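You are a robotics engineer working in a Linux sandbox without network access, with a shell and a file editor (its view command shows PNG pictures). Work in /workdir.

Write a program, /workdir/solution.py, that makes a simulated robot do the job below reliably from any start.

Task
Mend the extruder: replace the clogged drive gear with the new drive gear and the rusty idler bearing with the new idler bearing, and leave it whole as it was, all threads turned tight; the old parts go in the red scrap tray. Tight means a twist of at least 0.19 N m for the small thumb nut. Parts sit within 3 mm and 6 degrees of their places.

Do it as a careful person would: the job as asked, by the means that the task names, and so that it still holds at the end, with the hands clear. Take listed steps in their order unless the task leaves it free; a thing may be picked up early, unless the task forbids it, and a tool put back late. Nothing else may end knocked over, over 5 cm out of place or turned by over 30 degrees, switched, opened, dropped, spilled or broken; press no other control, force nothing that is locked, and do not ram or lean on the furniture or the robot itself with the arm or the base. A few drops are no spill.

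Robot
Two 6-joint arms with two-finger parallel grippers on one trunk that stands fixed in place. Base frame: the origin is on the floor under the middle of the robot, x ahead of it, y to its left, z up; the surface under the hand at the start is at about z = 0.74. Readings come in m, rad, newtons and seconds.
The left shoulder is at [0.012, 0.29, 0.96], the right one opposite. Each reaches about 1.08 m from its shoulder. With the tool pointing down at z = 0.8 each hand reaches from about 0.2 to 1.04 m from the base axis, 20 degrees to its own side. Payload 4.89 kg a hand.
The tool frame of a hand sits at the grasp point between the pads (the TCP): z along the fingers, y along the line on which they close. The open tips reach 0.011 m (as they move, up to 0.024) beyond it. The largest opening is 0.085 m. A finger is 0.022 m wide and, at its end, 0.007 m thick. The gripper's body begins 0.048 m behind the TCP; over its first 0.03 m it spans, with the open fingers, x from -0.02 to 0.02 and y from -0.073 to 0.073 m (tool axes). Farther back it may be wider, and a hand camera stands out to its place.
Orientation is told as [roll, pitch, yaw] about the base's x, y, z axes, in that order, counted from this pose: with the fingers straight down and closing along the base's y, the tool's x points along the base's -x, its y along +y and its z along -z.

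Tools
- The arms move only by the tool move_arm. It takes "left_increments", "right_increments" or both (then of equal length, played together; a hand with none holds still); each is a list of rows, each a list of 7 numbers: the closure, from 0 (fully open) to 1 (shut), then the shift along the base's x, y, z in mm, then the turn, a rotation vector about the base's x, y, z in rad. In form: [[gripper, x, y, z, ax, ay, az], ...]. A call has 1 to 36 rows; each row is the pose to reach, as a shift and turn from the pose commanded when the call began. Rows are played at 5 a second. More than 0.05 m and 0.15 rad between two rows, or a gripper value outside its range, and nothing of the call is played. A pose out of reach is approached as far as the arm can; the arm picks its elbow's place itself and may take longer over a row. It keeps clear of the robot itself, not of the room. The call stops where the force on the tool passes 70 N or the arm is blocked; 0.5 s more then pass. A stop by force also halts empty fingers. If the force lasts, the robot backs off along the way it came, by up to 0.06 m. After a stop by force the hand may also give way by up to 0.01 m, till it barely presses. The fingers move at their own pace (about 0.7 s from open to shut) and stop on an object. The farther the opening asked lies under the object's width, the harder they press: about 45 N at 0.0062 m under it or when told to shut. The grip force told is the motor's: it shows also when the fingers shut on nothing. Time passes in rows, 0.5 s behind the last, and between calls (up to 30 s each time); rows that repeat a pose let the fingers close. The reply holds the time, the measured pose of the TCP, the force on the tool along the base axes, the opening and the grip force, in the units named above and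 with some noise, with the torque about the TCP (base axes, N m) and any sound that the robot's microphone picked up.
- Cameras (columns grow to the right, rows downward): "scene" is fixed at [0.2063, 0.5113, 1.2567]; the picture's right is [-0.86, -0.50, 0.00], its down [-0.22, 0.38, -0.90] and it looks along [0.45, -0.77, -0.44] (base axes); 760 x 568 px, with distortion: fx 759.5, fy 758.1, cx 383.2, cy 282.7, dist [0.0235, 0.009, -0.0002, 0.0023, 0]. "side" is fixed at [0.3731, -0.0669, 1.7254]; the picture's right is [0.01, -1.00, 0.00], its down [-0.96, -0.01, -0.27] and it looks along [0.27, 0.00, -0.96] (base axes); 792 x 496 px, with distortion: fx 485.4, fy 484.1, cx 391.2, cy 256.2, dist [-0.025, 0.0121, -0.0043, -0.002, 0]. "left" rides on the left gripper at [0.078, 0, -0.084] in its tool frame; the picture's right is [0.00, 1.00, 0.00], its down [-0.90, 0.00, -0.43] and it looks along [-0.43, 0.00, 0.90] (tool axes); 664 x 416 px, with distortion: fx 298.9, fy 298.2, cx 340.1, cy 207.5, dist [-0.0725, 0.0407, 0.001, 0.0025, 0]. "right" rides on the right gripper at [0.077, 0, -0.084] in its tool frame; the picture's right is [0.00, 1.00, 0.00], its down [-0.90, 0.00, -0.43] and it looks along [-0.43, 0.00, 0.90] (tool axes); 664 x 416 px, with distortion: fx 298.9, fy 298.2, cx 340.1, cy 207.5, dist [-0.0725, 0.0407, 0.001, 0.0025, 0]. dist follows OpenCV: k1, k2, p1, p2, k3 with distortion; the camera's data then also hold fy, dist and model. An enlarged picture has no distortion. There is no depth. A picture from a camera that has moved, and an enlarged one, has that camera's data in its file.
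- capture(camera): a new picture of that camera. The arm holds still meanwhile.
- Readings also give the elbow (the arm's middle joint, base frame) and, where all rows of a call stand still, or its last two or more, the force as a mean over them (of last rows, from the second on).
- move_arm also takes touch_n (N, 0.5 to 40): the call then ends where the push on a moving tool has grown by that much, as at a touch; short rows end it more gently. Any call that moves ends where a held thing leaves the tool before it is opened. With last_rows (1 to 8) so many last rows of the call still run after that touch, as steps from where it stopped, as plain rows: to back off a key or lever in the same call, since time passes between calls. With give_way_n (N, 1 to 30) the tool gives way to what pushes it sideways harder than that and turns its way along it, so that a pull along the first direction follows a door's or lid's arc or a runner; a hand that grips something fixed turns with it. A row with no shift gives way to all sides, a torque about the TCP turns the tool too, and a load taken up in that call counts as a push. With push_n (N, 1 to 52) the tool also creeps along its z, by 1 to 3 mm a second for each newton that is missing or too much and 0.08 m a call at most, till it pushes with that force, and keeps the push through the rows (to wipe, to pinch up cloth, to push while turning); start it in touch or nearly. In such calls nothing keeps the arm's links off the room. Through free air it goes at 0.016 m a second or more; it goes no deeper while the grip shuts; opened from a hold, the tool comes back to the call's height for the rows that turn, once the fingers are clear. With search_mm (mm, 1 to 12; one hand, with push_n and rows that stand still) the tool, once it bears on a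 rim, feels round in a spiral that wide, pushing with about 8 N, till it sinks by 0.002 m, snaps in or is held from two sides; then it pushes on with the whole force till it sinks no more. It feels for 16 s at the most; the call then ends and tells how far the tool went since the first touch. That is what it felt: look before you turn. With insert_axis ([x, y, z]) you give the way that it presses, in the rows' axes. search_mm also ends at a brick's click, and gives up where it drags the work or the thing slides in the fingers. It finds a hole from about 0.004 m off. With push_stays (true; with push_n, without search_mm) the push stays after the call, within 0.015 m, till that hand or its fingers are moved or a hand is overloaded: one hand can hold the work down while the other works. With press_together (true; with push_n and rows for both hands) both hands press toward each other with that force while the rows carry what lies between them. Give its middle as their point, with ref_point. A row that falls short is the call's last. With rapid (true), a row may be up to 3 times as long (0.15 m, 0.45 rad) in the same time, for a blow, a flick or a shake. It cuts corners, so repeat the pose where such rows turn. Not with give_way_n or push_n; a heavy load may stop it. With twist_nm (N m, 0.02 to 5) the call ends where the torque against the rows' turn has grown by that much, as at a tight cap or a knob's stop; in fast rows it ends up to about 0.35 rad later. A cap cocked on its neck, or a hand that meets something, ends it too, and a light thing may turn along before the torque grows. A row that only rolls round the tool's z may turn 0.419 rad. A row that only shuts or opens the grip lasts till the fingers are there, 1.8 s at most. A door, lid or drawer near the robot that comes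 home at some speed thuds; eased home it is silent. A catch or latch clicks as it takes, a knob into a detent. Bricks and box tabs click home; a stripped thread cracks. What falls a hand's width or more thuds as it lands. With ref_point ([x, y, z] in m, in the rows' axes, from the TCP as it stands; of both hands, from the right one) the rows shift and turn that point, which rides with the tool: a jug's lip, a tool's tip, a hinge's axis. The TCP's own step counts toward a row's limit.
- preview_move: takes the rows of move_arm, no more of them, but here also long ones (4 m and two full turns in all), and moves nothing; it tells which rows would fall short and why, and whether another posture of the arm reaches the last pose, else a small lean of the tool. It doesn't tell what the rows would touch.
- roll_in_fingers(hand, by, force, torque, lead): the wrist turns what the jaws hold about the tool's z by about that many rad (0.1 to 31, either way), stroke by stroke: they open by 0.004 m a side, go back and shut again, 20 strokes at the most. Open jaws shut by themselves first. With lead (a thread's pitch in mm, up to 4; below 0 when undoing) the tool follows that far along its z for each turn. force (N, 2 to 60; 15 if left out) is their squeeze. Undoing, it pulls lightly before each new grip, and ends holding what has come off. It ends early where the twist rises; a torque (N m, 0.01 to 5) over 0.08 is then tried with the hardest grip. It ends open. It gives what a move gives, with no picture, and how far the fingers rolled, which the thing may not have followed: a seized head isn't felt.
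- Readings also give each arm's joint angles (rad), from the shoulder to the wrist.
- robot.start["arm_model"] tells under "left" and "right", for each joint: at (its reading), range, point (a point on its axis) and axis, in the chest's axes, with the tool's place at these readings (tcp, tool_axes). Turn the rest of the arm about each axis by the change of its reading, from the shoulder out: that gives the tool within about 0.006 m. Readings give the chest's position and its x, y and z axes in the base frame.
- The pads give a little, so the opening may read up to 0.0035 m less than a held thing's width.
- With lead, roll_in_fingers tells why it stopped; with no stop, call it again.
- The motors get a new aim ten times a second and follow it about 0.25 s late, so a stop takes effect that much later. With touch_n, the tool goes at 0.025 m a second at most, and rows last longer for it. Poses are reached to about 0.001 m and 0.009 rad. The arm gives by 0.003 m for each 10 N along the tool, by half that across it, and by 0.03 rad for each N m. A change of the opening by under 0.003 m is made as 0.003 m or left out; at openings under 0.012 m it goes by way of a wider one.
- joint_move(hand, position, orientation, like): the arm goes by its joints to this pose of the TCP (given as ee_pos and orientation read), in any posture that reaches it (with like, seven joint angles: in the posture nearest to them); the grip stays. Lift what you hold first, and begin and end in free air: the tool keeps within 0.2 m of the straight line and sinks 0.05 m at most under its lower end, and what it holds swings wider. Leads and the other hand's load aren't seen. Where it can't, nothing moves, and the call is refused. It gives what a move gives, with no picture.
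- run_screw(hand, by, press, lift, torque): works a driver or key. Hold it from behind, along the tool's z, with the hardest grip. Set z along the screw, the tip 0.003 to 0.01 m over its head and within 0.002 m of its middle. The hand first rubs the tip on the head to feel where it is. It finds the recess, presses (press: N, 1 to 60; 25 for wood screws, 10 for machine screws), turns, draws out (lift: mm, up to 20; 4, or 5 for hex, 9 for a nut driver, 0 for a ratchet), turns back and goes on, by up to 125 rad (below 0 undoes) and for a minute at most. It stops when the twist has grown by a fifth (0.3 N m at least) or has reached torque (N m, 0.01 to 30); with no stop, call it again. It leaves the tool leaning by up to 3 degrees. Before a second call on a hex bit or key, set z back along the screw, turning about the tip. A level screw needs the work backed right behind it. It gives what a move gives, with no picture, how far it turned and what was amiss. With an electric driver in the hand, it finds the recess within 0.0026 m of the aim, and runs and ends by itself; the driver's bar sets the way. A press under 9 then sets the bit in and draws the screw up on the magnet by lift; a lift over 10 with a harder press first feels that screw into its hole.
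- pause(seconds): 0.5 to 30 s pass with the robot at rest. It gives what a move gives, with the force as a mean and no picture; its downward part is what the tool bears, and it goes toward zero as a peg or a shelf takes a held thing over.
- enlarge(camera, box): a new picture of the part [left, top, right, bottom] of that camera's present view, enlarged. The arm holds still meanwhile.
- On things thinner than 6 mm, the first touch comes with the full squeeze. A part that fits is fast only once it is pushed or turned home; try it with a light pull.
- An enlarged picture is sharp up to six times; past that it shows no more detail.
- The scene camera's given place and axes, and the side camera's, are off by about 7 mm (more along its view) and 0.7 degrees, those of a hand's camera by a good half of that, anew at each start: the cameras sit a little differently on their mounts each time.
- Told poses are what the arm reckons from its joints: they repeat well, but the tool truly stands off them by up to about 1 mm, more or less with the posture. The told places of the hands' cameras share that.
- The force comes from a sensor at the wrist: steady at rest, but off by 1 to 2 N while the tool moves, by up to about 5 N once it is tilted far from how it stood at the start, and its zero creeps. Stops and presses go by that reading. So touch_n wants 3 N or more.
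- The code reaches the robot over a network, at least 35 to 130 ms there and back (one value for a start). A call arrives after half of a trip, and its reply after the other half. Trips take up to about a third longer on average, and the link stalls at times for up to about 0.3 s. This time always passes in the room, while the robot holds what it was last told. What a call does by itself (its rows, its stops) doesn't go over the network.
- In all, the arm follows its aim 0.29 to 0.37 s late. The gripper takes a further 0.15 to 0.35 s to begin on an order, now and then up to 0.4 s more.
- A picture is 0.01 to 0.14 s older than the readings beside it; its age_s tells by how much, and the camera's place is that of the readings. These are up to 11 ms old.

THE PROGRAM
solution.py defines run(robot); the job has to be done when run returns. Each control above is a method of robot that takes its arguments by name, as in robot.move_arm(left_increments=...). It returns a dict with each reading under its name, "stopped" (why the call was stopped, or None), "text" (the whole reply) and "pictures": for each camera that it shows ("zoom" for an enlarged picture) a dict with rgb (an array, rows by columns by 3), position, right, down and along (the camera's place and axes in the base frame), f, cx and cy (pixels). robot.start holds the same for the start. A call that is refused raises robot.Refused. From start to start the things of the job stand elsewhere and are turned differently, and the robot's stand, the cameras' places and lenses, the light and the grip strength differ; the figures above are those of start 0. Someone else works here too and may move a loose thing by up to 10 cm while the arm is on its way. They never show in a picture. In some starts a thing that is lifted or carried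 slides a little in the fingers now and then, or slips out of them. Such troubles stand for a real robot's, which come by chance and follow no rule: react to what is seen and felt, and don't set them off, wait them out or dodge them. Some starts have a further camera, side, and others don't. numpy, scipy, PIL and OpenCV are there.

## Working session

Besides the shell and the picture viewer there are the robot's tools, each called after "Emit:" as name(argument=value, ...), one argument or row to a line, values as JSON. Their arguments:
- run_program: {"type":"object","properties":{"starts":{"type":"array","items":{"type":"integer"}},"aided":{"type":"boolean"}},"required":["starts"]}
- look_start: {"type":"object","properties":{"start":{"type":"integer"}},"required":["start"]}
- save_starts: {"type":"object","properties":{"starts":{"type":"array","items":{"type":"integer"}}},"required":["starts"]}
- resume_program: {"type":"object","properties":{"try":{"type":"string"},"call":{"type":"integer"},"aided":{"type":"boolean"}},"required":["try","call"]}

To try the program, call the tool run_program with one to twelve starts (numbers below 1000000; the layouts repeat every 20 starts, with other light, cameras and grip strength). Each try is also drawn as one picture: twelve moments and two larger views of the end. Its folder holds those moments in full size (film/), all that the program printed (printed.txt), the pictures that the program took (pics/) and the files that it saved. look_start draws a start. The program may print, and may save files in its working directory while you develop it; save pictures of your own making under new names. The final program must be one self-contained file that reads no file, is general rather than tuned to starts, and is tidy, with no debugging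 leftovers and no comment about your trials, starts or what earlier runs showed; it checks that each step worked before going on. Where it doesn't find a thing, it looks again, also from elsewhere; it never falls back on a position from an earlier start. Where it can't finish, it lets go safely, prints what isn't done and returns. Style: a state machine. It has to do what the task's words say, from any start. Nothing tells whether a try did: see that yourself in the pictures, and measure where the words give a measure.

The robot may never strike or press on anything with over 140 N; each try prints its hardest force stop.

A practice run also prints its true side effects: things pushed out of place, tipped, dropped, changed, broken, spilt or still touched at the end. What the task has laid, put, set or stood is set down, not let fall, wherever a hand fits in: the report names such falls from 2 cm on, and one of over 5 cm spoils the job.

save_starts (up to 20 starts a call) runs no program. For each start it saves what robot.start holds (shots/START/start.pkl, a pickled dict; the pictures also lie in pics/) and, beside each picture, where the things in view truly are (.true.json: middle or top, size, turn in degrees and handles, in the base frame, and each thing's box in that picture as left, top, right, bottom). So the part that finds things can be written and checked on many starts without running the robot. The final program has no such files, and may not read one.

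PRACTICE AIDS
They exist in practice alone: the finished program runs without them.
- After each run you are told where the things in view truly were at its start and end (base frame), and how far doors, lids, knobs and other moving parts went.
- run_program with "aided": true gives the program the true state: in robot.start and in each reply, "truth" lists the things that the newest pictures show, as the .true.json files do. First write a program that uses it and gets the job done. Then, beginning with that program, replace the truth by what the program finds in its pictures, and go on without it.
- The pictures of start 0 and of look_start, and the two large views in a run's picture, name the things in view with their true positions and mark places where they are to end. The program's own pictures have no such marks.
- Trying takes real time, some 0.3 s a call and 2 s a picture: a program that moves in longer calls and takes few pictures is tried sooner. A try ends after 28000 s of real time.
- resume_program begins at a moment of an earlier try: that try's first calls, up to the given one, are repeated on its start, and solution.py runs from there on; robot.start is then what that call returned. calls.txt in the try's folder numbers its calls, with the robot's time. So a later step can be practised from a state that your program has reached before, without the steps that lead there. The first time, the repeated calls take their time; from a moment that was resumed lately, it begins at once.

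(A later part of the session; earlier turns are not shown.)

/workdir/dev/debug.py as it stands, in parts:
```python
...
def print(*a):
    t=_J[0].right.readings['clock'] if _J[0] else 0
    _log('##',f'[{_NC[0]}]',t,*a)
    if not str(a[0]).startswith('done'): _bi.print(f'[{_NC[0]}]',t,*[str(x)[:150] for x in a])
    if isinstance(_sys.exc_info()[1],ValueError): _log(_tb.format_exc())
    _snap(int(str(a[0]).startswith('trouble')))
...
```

View /workdir/dev/a.png

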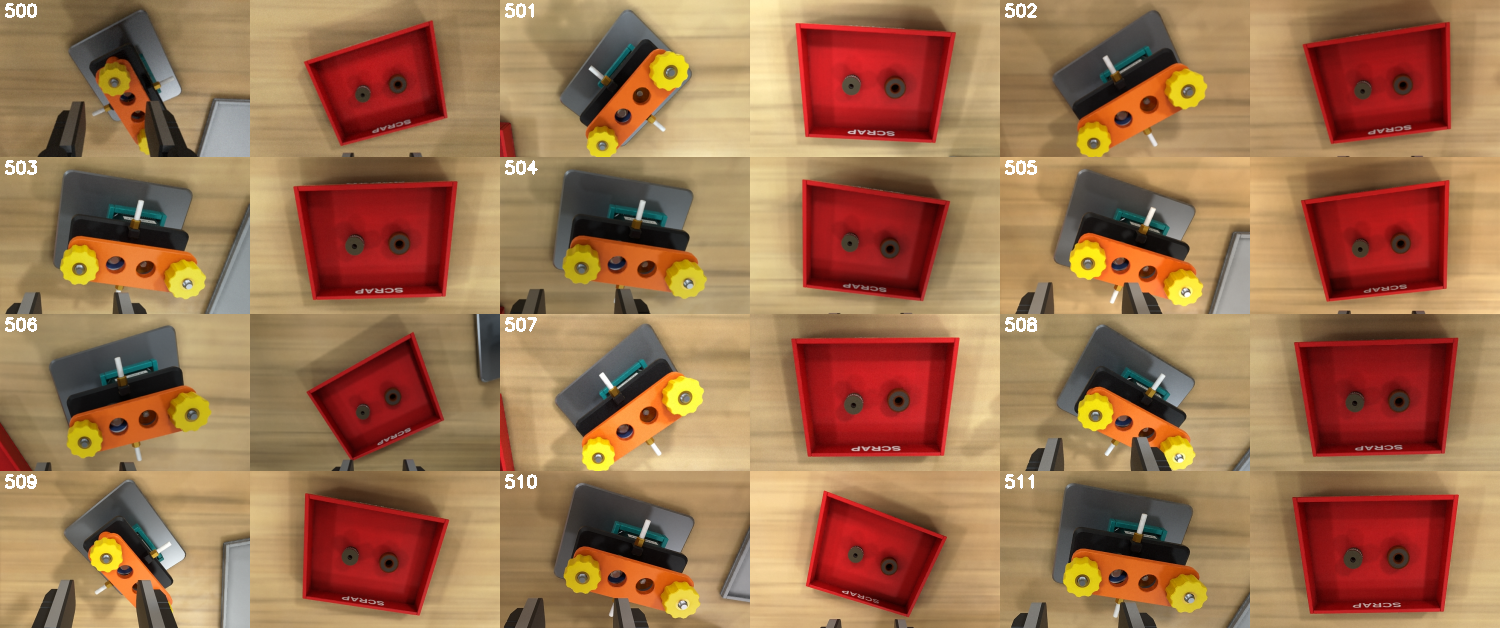

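View /workdir/runs/043_start509/film.png

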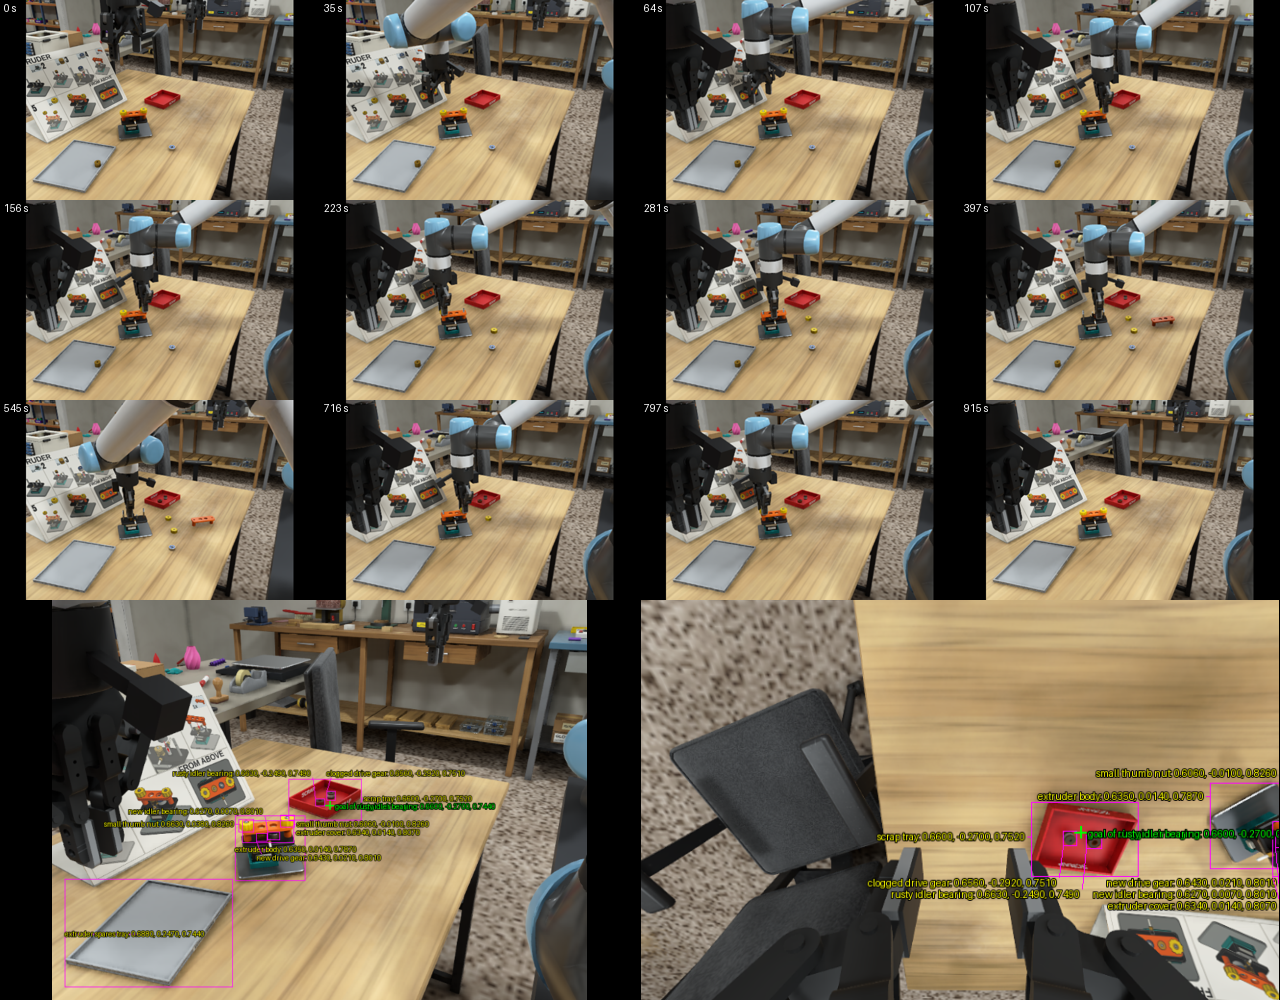

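Emit:
run_program(
  starts=[512,513,514,515,516,517,518,519],
)

```text
start 512: the program ran to its end; ended at 963 s after 413 calls; force stops 0; side effects: none; picture: runs/044_start512/film.png
truly, at the start (base frame, m): extruder body middle [0.66, -0.059, 0.787], turned -74.0 degrees; new drive gear middle [0.71, 0.05, 0.747], turned 77.0 degrees; new idler bearing middle [0.651, 0.364, 0.749], turned -167.0 degrees; extruder cover middle [0.66, -0.059, 0.807], turned -74.0 degrees; small thumb nut middle [0.65, -0.023, 0.826], turned -74.0 degrees; small thumb nut middle [0.67, -0.094, 0.826], turned -74.0 degrees; clogged drive gear middle [0.657, -0.048, 0.801], turned -74.0 degrees; rusty idler bearing middle [0.663, -0.069, 0.801], turned -74.0 degrees; red scrap tray top [0.712, -0.269, 0.744], turned -90.0 degrees; extruder spares tray middle [0.65, 0.275, 0.744], turned -110.0 degrees; scrap tray middle [0.712, -0.269, 0.752], turned -90.0 degrees
truly, at the end (base frame, m): extruder body middle [0.658, -0.058, 0.787], turned -80.0 degrees; new drive gear middle [0.656, -0.047, 0.801], turned -1.0 degrees; new idler bearing middle [0.66, -0.069, 0.801], turned 114.0 degrees; extruder cover middle [0.658, -0.058, 0.807], turned -80.0 degrees; small thumb nut middle [0.652, -0.022, 0.826], turned 139.0 degrees; small thumb nut middle [0.665, -0.095, 0.826], turned 168.0 degrees; clogged drive gear middle [0.712, -0.291, 0.751], turned 179.0 degrees; rusty idler bearing middle [0.713, -0.246, 0.749], turned 0.0 degrees; red scrap tray top [0.712, -0.269, 0.744], turned -90.0 degrees; extruder spares tray middle [0.65, 0.275, 0.744], turned -110.0 degrees; scrap tray middle [0.712, -0.269, 0.752], turned -90.0 degrees
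done: look over the table
done: find the leaflet, whose drawings look like the parts
done: find the extruder
done: calibrate the left camera
done: calibrate the right camera
done: find the trays and the new parts
done: take the first thumb nut off
done: take the second thumb nut off
done: take the cover off
done: tell the gear's end from the bearing's
done: scrap the clogged gear
done: scrap the rusty bearing
done: fit the new gear
done: fit the new bearing
done: fit the cover
done: tighten the first thumb nut
done: tighten the second thumb nut
done: check that the first thumb nut is still tight
done: check that the old parts are in the scrap tray

start 513: the program ran to its end; ended at 840 s after 392 calls; force stops 0; side effects: none; picture: runs/044_start513/film.png
truly, at the start (base frame, m): extruder body middle [0.649, -0.019, 0.787], turned -62.0 degrees; new drive gear middle [0.588, 0.256, 0.751], turned -149.0 degrees; new idler bearing middle [0.729, 0.113, 0.745], turned -176.0 degrees; extruder cover middle [0.649, -0.019, 0.807], turned -62.0 degrees; small thumb nut middle [0.631, 0.014, 0.826], turned -62.0 degrees; small thumb nut middle [0.666, -0.052, 0.826], turned -62.0 degrees; clogged drive gear middle [0.643, -0.009, 0.801], turned -62.0 degrees; rusty idler bearing middle [0.654, -0.029, 0.801], turned -62.0 degrees; red scrap tray top [0.675, -0.216, 0.744], turned -112.0 degrees; extruder spares tray middle [0.644, 0.273, 0.744], turned -95.0 degrees; scrap tray middle [0.675, -0.216, 0.752], turned -112.0 degrees
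truly, at the end (base frame, m): extruder body middle [0.649, -0.018, 0.787], turned -63.0 degrees; new drive gear middle [0.644, -0.009, 0.801], turned 150.0 degrees; new idler bearing middle [0.654, -0.028, 0.801], turned 121.0 degrees; extruder cover middle [0.649, -0.018, 0.807], turned -63.0 degrees; small thumb nut middle [0.632, 0.015, 0.826], turned -162.0 degrees; small thumb nut middle [0.666, -0.051, 0.826], turned -161.0 degrees; clogged drive gear middle [0.666, -0.237, 0.751], turned 1.0 degrees; rusty idler bearing middle [0.684, -0.196, 0.749], turned 0.0 degrees; red scrap tray top [0.675, -0.216, 0.744], turned -112.0 degrees; extruder spares tray middle [0.644, 0.273, 0.744], turned -95.0 degrees; scrap tray middle [0.675, -0.216, 0.752], turned -112.0 degrees
done: look over the table
done: find the leaflet, whose drawings look like the parts
done: find the extruder
done: calibrate the left camera
done: calibrate the right camera
done: find the trays and the new parts
done: take the first thumb nut off
done: take the second thumb nut off
done: take the cover off
done: tell the gear's end from the bearing's
done: scrap the clogged gear
done: scrap the rusty bearing
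done: fit the new gear
done: fit the new bearing
done: fit the cover
done: tighten the first thumb nut
done: tighten the second thumb nut
done: check that the first thumb nut is still tight
done: check that the old parts are in the scrap tray

start 514: the program ran to its end; ended at 868 s after 403 calls; force stops 0; side effects: none; picture: runs/044_start514/film.png
truly, at the start (base frame, m): extruder body middle [0.575, 0.081, 0.787], turned -105.0 degrees; new drive gear middle [0.455, 0.262, 0.747], turned 68.0 degrees; new idler bearing middle [0.7, 0.036, 0.745], turned 116.0 degrees; extruder cover middle [0.575, 0.081, 0.807], turned -105.0 degrees; small thumb nut middle [0.585, 0.117, 0.826], turned -105.0 degrees; small thumb nut middle [0.566, 0.045, 0.826], turned -105.0 degrees; clogged drive gear middle [0.578, 0.092, 0.801], turned -105.0 degrees; rusty idler bearing middle [0.573, 0.07, 0.801], turned -105.0 degrees; red scrap tray top [0.606, -0.137, 0.744], turned -112.0 degrees; scrap tray middle [0.606, -0.137, 0.752], turned -112.0 degrees; extruder spares tray middle [0.636, 0.304, 0.744], turned -92.0 degrees; leaflet middle [0.888, 0.088, 0.873], turned -92.0 degrees
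truly, at the end (base frame, m): extruder body middle [0.575, 0.081, 0.787], turned -105.0 degrees; new drive gear middle [0.577, 0.092, 0.801], turned 143.0 degrees; new idler bearing middle [0.572, 0.071, 0.801], turned -169.0 degrees; extruder cover middle [0.575, 0.081, 0.807], turned -105.0 degrees; small thumb nut middle [0.584, 0.117, 0.826], turned 155.0 degrees; small thumb nut middle [0.565, 0.045, 0.826], turned 109.0 degrees; clogged drive gear middle [0.598, -0.157, 0.751], turned 180.0 degrees; rusty idler bearing middle [0.615, -0.116, 0.749], turned -179.0 degrees; red scrap tray top [0.606, -0.137, 0.744], turned -112.0 degrees; extruder spares tray middle [0.636, 0.304, 0.744], turned -92.0 degrees
done: look over the table
done: find the leaflet, whose drawings look like the parts
done: find the extruder
done: calibrate the left camera
done: calibrate the right camera
done: find the trays and the new parts
done: take the first thumb nut off
done: take the second thumb nut off
done: take the cover off
done: tell the gear's end from the bearing's
done: scrap the clogged gear
done: scrap the rusty bearing
done: fit the new gear
done: fit the new bearing
done: fit the cover
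done: tighten the first thumb nut
done: tighten the second thumb nut
done: check that the first thumb nut is still tight
done: check that the old parts are in the scrap tray

start 515: the program ran to its end; ended at 848 s after 397 calls; force stops 0; side effects: none; picture: runs/044_start515/film.png
truly, at the start (base frame, m): extruder body middle [0.605, -0.113, 0.787], turned -98.0 degrees; new drive gear middle [0.754, 0.057, 0.747], turned 49.0 degrees; new idler bearing middle [0.497, 0.014, 0.745], turned 57.0 degrees; extruder cover middle [0.605, -0.113, 0.807], turned -98.0 degrees; small thumb nut middle [0.61, -0.077, 0.826], turned -98.0 degrees; small thumb nut middle [0.6, -0.15, 0.826], turned -98.0 degrees; clogged drive gear middle [0.607, -0.102, 0.801], turned -98.0 degrees; rusty idler bearing middle [0.604, -0.124, 0.801], turned -98.0 degrees; red scrap tray top [0.746, -0.274, 0.744], turned -84.0 degrees; extruder spares tray middle [0.725, 0.19, 0.744], turned -90.0 degrees; scrap tray middle [0.746, -0.274, 0.752], turned -84.0 degrees
truly, at the end (base frame, m): extruder body middle [0.606, -0.112, 0.787], turned -95.0 degrees; new drive gear middle [0.607, -0.101, 0.801], turned 15.0 degrees; new idler bearing middle [0.606, -0.123, 0.801], turned 143.0 degrees; extruder cover middle [0.606, -0.113, 0.807], turned -95.0 degrees; small thumb nut middle [0.609, -0.075, 0.826], turned 105.0 degrees; small thumb nut middle [0.603, -0.149, 0.826], turned 165.0 degrees; clogged drive gear middle [0.749, -0.296, 0.751], turned 179.0 degrees; rusty idler bearing middle [0.745, -0.252, 0.749], turned 180.0 degrees; red scrap tray top [0.746, -0.274, 0.744], turned -84.0 degrees
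done: look over the table
done: find the leaflet, whose drawings look like the parts
done: find the extruder
done: calibrate the left camera
done: calibrate the right camera
done: find the trays and the new parts
done: take the first thumb nut off
done: take the second thumb nut off
done: take the cover off
done: tell the gear's end from the bearing's
done: scrap the clogged gear
done: scrap the rusty bearing
done: fit the new gear
done: fit the new bearing
done: fit the cover
done: tighten the first thumb nut
done: tighten the second thumb nut
done: check that the first thumb nut is still tight
done: check that the old parts are in the scrap tray

start 516: the program ran to its end; ended at 890 s after 415 calls; force stops 0; side effects: none; picture: runs/044_start516/film.png
truly, at the start (base frame, m): extruder body middle [0.747, -0.021, 0.787], turned -112.0 degrees; new drive gear middle [0.673, 0.325, 0.751], turned 39.0 degrees; new idler bearing middle [0.718, 0.294, 0.749], turned 130.0 degrees; extruder cover middle [0.747, -0.021, 0.807], turned -112.0 degrees; small thumb nut middle [0.761, 0.013, 0.826], turned -112.0 degrees; small thumb nut middle [0.733, -0.056, 0.826], turned -112.0 degrees; clogged drive gear middle [0.752, -0.011, 0.801], turned -112.0 degrees; rusty idler bearing middle [0.743, -0.032, 0.801], turned -112.0 degrees; red scrap tray top [0.728, -0.24, 0.744], turned -112.0 degrees; scrap tray middle [0.728, -0.24, 0.752], turned -112.0 degrees; extruder spares tray middle [0.737, 0.249, 0.744], turned -82.0 degrees; leaflet middle [0.959, 0.037, 0.873], turned -85.0 degrees
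truly, at the end (base frame, m): extruder body middle [0.746, -0.021, 0.787], turned -112.0 degrees; new drive gear middle [0.75, -0.011, 0.801], turned 107.0 degrees; new idler bearing middle [0.742, -0.031, 0.801], turned -163.0 degrees; extruder cover middle [0.746, -0.021, 0.807], turned -112.0 degrees; small thumb nut middle [0.76, 0.013, 0.826], turned -117.0 degrees; small thumb nut middle [0.732, -0.055, 0.826], turned 149.0 degrees; clogged drive gear middle [0.72, -0.26, 0.751], turned -1.0 degrees; rusty idler bearing middle [0.736, -0.219, 0.749], turned 177.0 degrees; red scrap tray top [0.728, -0.24, 0.744], turned -112.0 degrees
done: look over the table
done: find the leaflet, whose drawings look like the parts
done: find the extruder
done: calibrate the left camera
done: calibrate the right camera
done: find the trays and the new parts
done: take the first thumb nut off
done: take the second thumb nut off
done: take the cover off
done: tell the gear's end from the bearing's
done: scrap the clogged gear
done: scrap the rusty bearing
trouble at 'fit the new gear': the new gear is not where it was
done: fit the new gear
done: fit the new bearing
done: fit the cover
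done: tighten the first thumb nut
done: tighten the second thumb nut
done: check that the first thumb nut is still tight
done: check that the old parts are in the scrap tray

start 517: the program ran to its end; ended at 881 s after 398 calls; force stops 0; side effects: none; picture: runs/044_start517/film.png
truly, at the start (base frame, m): extruder body middle [0.583, -0.156, 0.787], turned -61.0 degrees; new drive gear middle [0.768, -0.189, 0.747], turned 74.0 degrees; new idler bearing middle [0.724, -0.024, 0.745], turned 142.0 degrees; extruder cover middle [0.583, -0.156, 0.807], turned -61.0 degrees; small thumb nut middle [0.565, -0.124, 0.826], turned -61.0 degrees; small thumb nut middle [0.601, -0.189, 0.826], turned -61.0 degrees; clogged drive gear middle [0.578, -0.147, 0.801], turned -61.0 degrees; rusty idler bearing middle [0.589, -0.166, 0.801], turned -61.0 degrees; red scrap tray top [0.702, -0.359, 0.744], turned -94.0 degrees; scrap tray middle [0.702, -0.359, 0.752], turned -94.0 degrees; extruder spares tray middle [0.693, 0.164, 0.744], turned -82.0 degrees
truly, at the end (base frame, m): extruder body middle [0.585, -0.155, 0.787], turned -60.0 degrees; new drive gear middle [0.58, -0.146, 0.801], turned 11.0 degrees; new idler bearing middle [0.591, -0.165, 0.801], turned 82.0 degrees; extruder cover middle [0.585, -0.155, 0.807], turned -60.0 degrees; small thumb nut middle [0.567, -0.123, 0.826], turned -114.0 degrees; small thumb nut middle [0.604, -0.187, 0.826], turned 154.0 degrees; clogged drive gear middle [0.7, -0.38, 0.751], turned 1.0 degrees; rusty idler bearing middle [0.704, -0.337, 0.749], turned 1.0 degrees; red scrap tray top [0.702, -0.359, 0.744], turned -94.0 degrees; scrap tray middle [0.702, -0.359, 0.752],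 turned -94.0 degrees
done: look over the table
done: find the leaflet, whose drawings look like the parts
done: find the extruder
done: calibrate the left camera
done: calibrate the right camera
done: find the trays and the new parts
done: take the first thumb nut off
done: take the second thumb nut off
done: take the cover off
done: tell the gear's end from the bearing's
done: scrap the clogged gear
done: scrap the rusty bearing
done: fit the new gear
done: fit the new bearing
done: fit the cover
done: tighten the first thumb nut
done: tighten the second thumb nut
done: check that the first thumb nut is still tight
done: check that the old parts are in the scrap tray

start 518: the program ran to its end; ended at 876 s after 412 calls; force stops 0; side effects: none; picture: runs/044_start518/film.png
truly, at the start (base frame, m): extruder body middle [0.57, -0.077, 0.787], turned -83.0 degrees; new drive gear middle [0.749, 0.142, 0.747], turned 125.0 degrees; new idler bearing middle [0.693, 0.091, 0.745], turned 145.0 degrees; extruder cover middle [0.57, -0.077, 0.807], turned -83.0 degrees; small thumb nut middle [0.566, -0.04, 0.826], turned -83.0 degrees; small thumb nut middle [0.574, -0.113, 0.826], turned -83.0 degrees; clogged drive gear middle [0.569, -0.066, 0.801], turned -83.0 degrees; rusty idler bearing middle [0.571, -0.088, 0.801], turned -83.0 degrees; red scrap tray top [0.695, -0.276, 0.744], turned -92.0 degrees; extruder spares tray middle [0.687, 0.28, 0.744], turned -97.0 degrees; scrap tray middle [0.695, -0.276, 0.752], turned -92.0 degrees
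truly, at the end (base frame, m): extruder body middle [0.572, -0.077, 0.787], turned -82.0 degrees; new drive gear middle [0.571, -0.066, 0.801], turned 104.0 degrees; new idler bearing middle [0.574, -0.088, 0.801], turned 63.0 degrees; extruder cover middle [0.572, -0.077, 0.807], turned -82.0 degrees; small thumb nut middle [0.567, -0.04, 0.826], turned 179.0 degrees; small thumb nut middle [0.577, -0.114, 0.826], turned 178.0 degrees; clogged drive gear middle [0.694, -0.298, 0.751], turned 1.0 degrees; rusty idler bearing middle [0.695, -0.254, 0.749], turned -4.0 degrees; red scrap tray top [0.695, -0.276, 0.744], turned -92.0 degrees; extruder spares tray middle [0.687, 0.28, 0.744], turned -97.0 degrees; scrap tray middle [0.695, -0.276, 0.752], turned -92.0 degrees
done: look over the table
done: find the leaflet, whose drawings look like the parts
done: find the extruder
done: calibrate the left camera
done: calibrate the right camera
done: find the trays and the new parts
done: take the first thumb nut off
done: take the second thumb nut off
done: take the cover off
done: tell the gear's end from the bearing's
done: scrap the clogged gear
done: scrap the rusty bearing
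done: fit the new gear
done: fit the new bearing
done: fit the cover
done: tighten the first thumb nut
done: tighten the second thumb nut
done: check that the first thumb nut is still tight
done: check that the old parts are in the scrap tray

start 519: the program ran to its end; ended at 966 s after 432 calls; force stops 0; side effects: none; picture: runs/044_start519/film.png
truly, at the start (base frame, m): extruder body middle [0.654, -0.026, 0.787], turned -63.0 degrees; new drive gear middle [0.499, 0.15, 0.747], turned 111.0 degrees; new idler bearing middle [0.722, 0.159, 0.745], turned -109.0 degrees; extruder cover middle [0.654, -0.026, 0.807], turned -63.0 degrees; small thumb nut middle [0.637, 0.007, 0.826], turned -63.0 degrees; small thumb nut middle [0.671, -0.059, 0.826], turned -63.0 degrees; clogged drive gear middle [0.649, -0.016, 0.801], turned -63.0 degrees; rusty idler bearing middle [0.659, -0.036, 0.801], turned -63.0 degrees; red scrap tray top [0.642, -0.226, 0.744], turned -100.0 degrees; scrap tray middle [0.642, -0.226, 0.752], turned -100.0 degrees; extruder spares tray middle [0.682, 0.3, 0.744], turned -88.0 degrees
truly, at the end (base frame, m): extruder body middle [0.656, -0.025, 0.787], turned -62.0 degrees; new drive gear middle [0.651, -0.015, 0.801], turned -19.0 degrees; new idler bearing middle [0.662, -0.034, 0.801], turned -126.0 degrees; extruder cover middle [0.656, -0.024, 0.807], turned -62.0 degrees; small thumb nut middle [0.639, 0.008, 0.826], turned -118.0 degrees; small thumb nut middle [0.673, -0.057, 0.826], turned -158.0 degrees; clogged drive gear middle [0.638, -0.248, 0.751], turned 1.0 degrees; rusty idler bearing middle [0.645, -0.205, 0.749], turned -1.0 degrees; red scrap tray top [0.642, -0.226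, 0.744], turned -100.0 degrees; extruder spares tray middle [0.682, 0.3, 0.744], turned -88.0 degrees; scrap tray middle [0.642, -0.226, 0.752], turned -100.0 degrees
done: look over the table
done: find the leaflet, whose drawings look like the parts
done: find the extruder
done: calibrate the left camera
done: calibrate the right camera
done: find the trays and the new parts
done: take the first thumb nut off
done: take the second thumb nut off
trouble at 'take the cover off': the cover slipped out of the right hand
done: take the cover off
done: tell the gear's end from the bearing's
done: scrap the clogged gear
done: scrap the rusty bearing
trouble at 'fit the new gear': the new gear slipped out of the left hand
done: fit the new gear
done: fit the new bearing
done: fit the cover
done: tighten the first thumb nut
done: tighten the second thumb nut
done: check that the first thumb nut is still tight
done: check that the old parts are in the scrap tray
```

```bash
cd /workdir; md5sum solution.py runs/044_start519/solution.py; grep -H -E "trouble|NOT DONE" runs/04[34]*/printed.txt | cut -c1-150
python3 - <<'E'
import cv2,glob,numpy as np
ims=[]
for s in range(512,520):
    fs=sorted(glob.glob(f'/workdir/runs/044_start{s}/pics/*_zoom.png'))
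    pair=[cv2.resize(cv2.imread(f),(250,157),interpolation=cv2.INTER_AREA) for f in (fs[-6],fs[-2])]
    im=np.hstack(pair); cv2.putText(im,str(s),(4,16),0,.55,(255,255,255),2); ims.append(im)
cv2.imwrite('/workdir/dev/a.png',np.vstack([np.hstack(ims[i:i+2]) for i in range(0,8,2)]))
E
```

```text
93b5058f58b0ffac34d38dae6ab0e024  solution.py
93b5058f58b0ffac34d38dae6ab0e024  runs/044_start519/solution.py
runs/043_start507/printed.txt:trouble at 'scrap the clogged gear': the clogged gear slipped out of the right hand
runs/043_start508/printed.txt:trouble at 'tighten the second thumb nut': the second thumb nut is not where it was
runs/043_start509/printed.txt:trouble at 'fit the new gear': the new gear slipped out of the left hand
runs/044_start516/printed.txt:trouble at 'fit the new gear': the new gear is not where it was
runs/044_start519/printed.txt:trouble at 'take the cover off': the cover slipped out of the right hand
runs/044_start519/printed.txt:trouble at 'fit the new gear': the new gear slipped out of the left hand
```

View /workdir/dev/a.png

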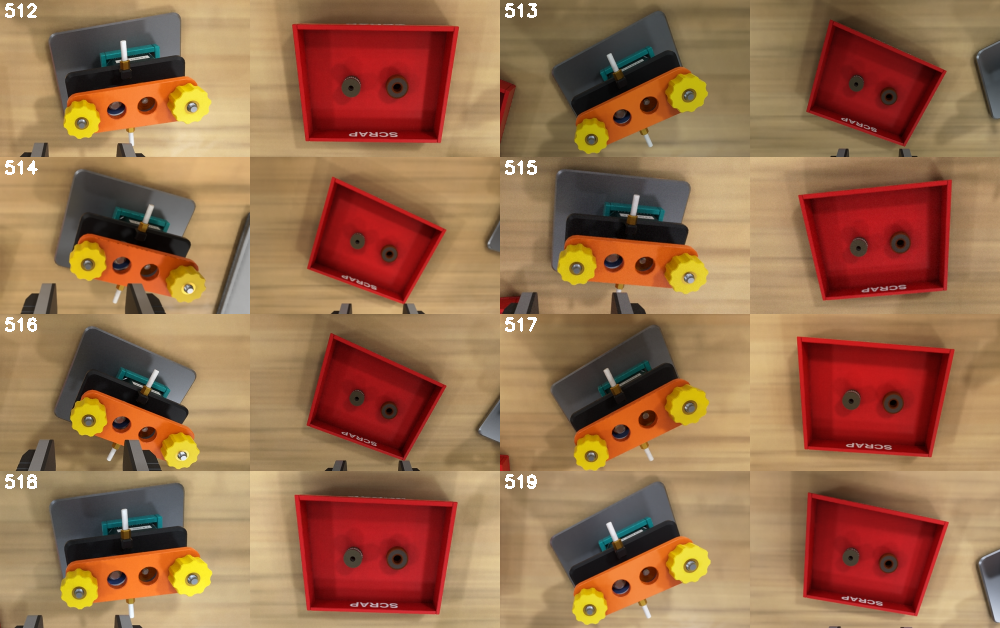

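```bash
cd /workdir && md5sum solution.py /tmp/final_a.py && wc -l solution.py && python3 -c "import ast;ast.parse(open('solution.py').read());print('parses')" && grep -nE "truth|open\(|pickle|imwrite|imread|np\.load|np\.save" solution.py
```

```text
93b5058f58b0ffac34d38dae6ab0e024  solution.py
93b5058f58b0ffac34d38dae6ab0e024  /tmp/final_a.py
1822 solution.py
parses
```

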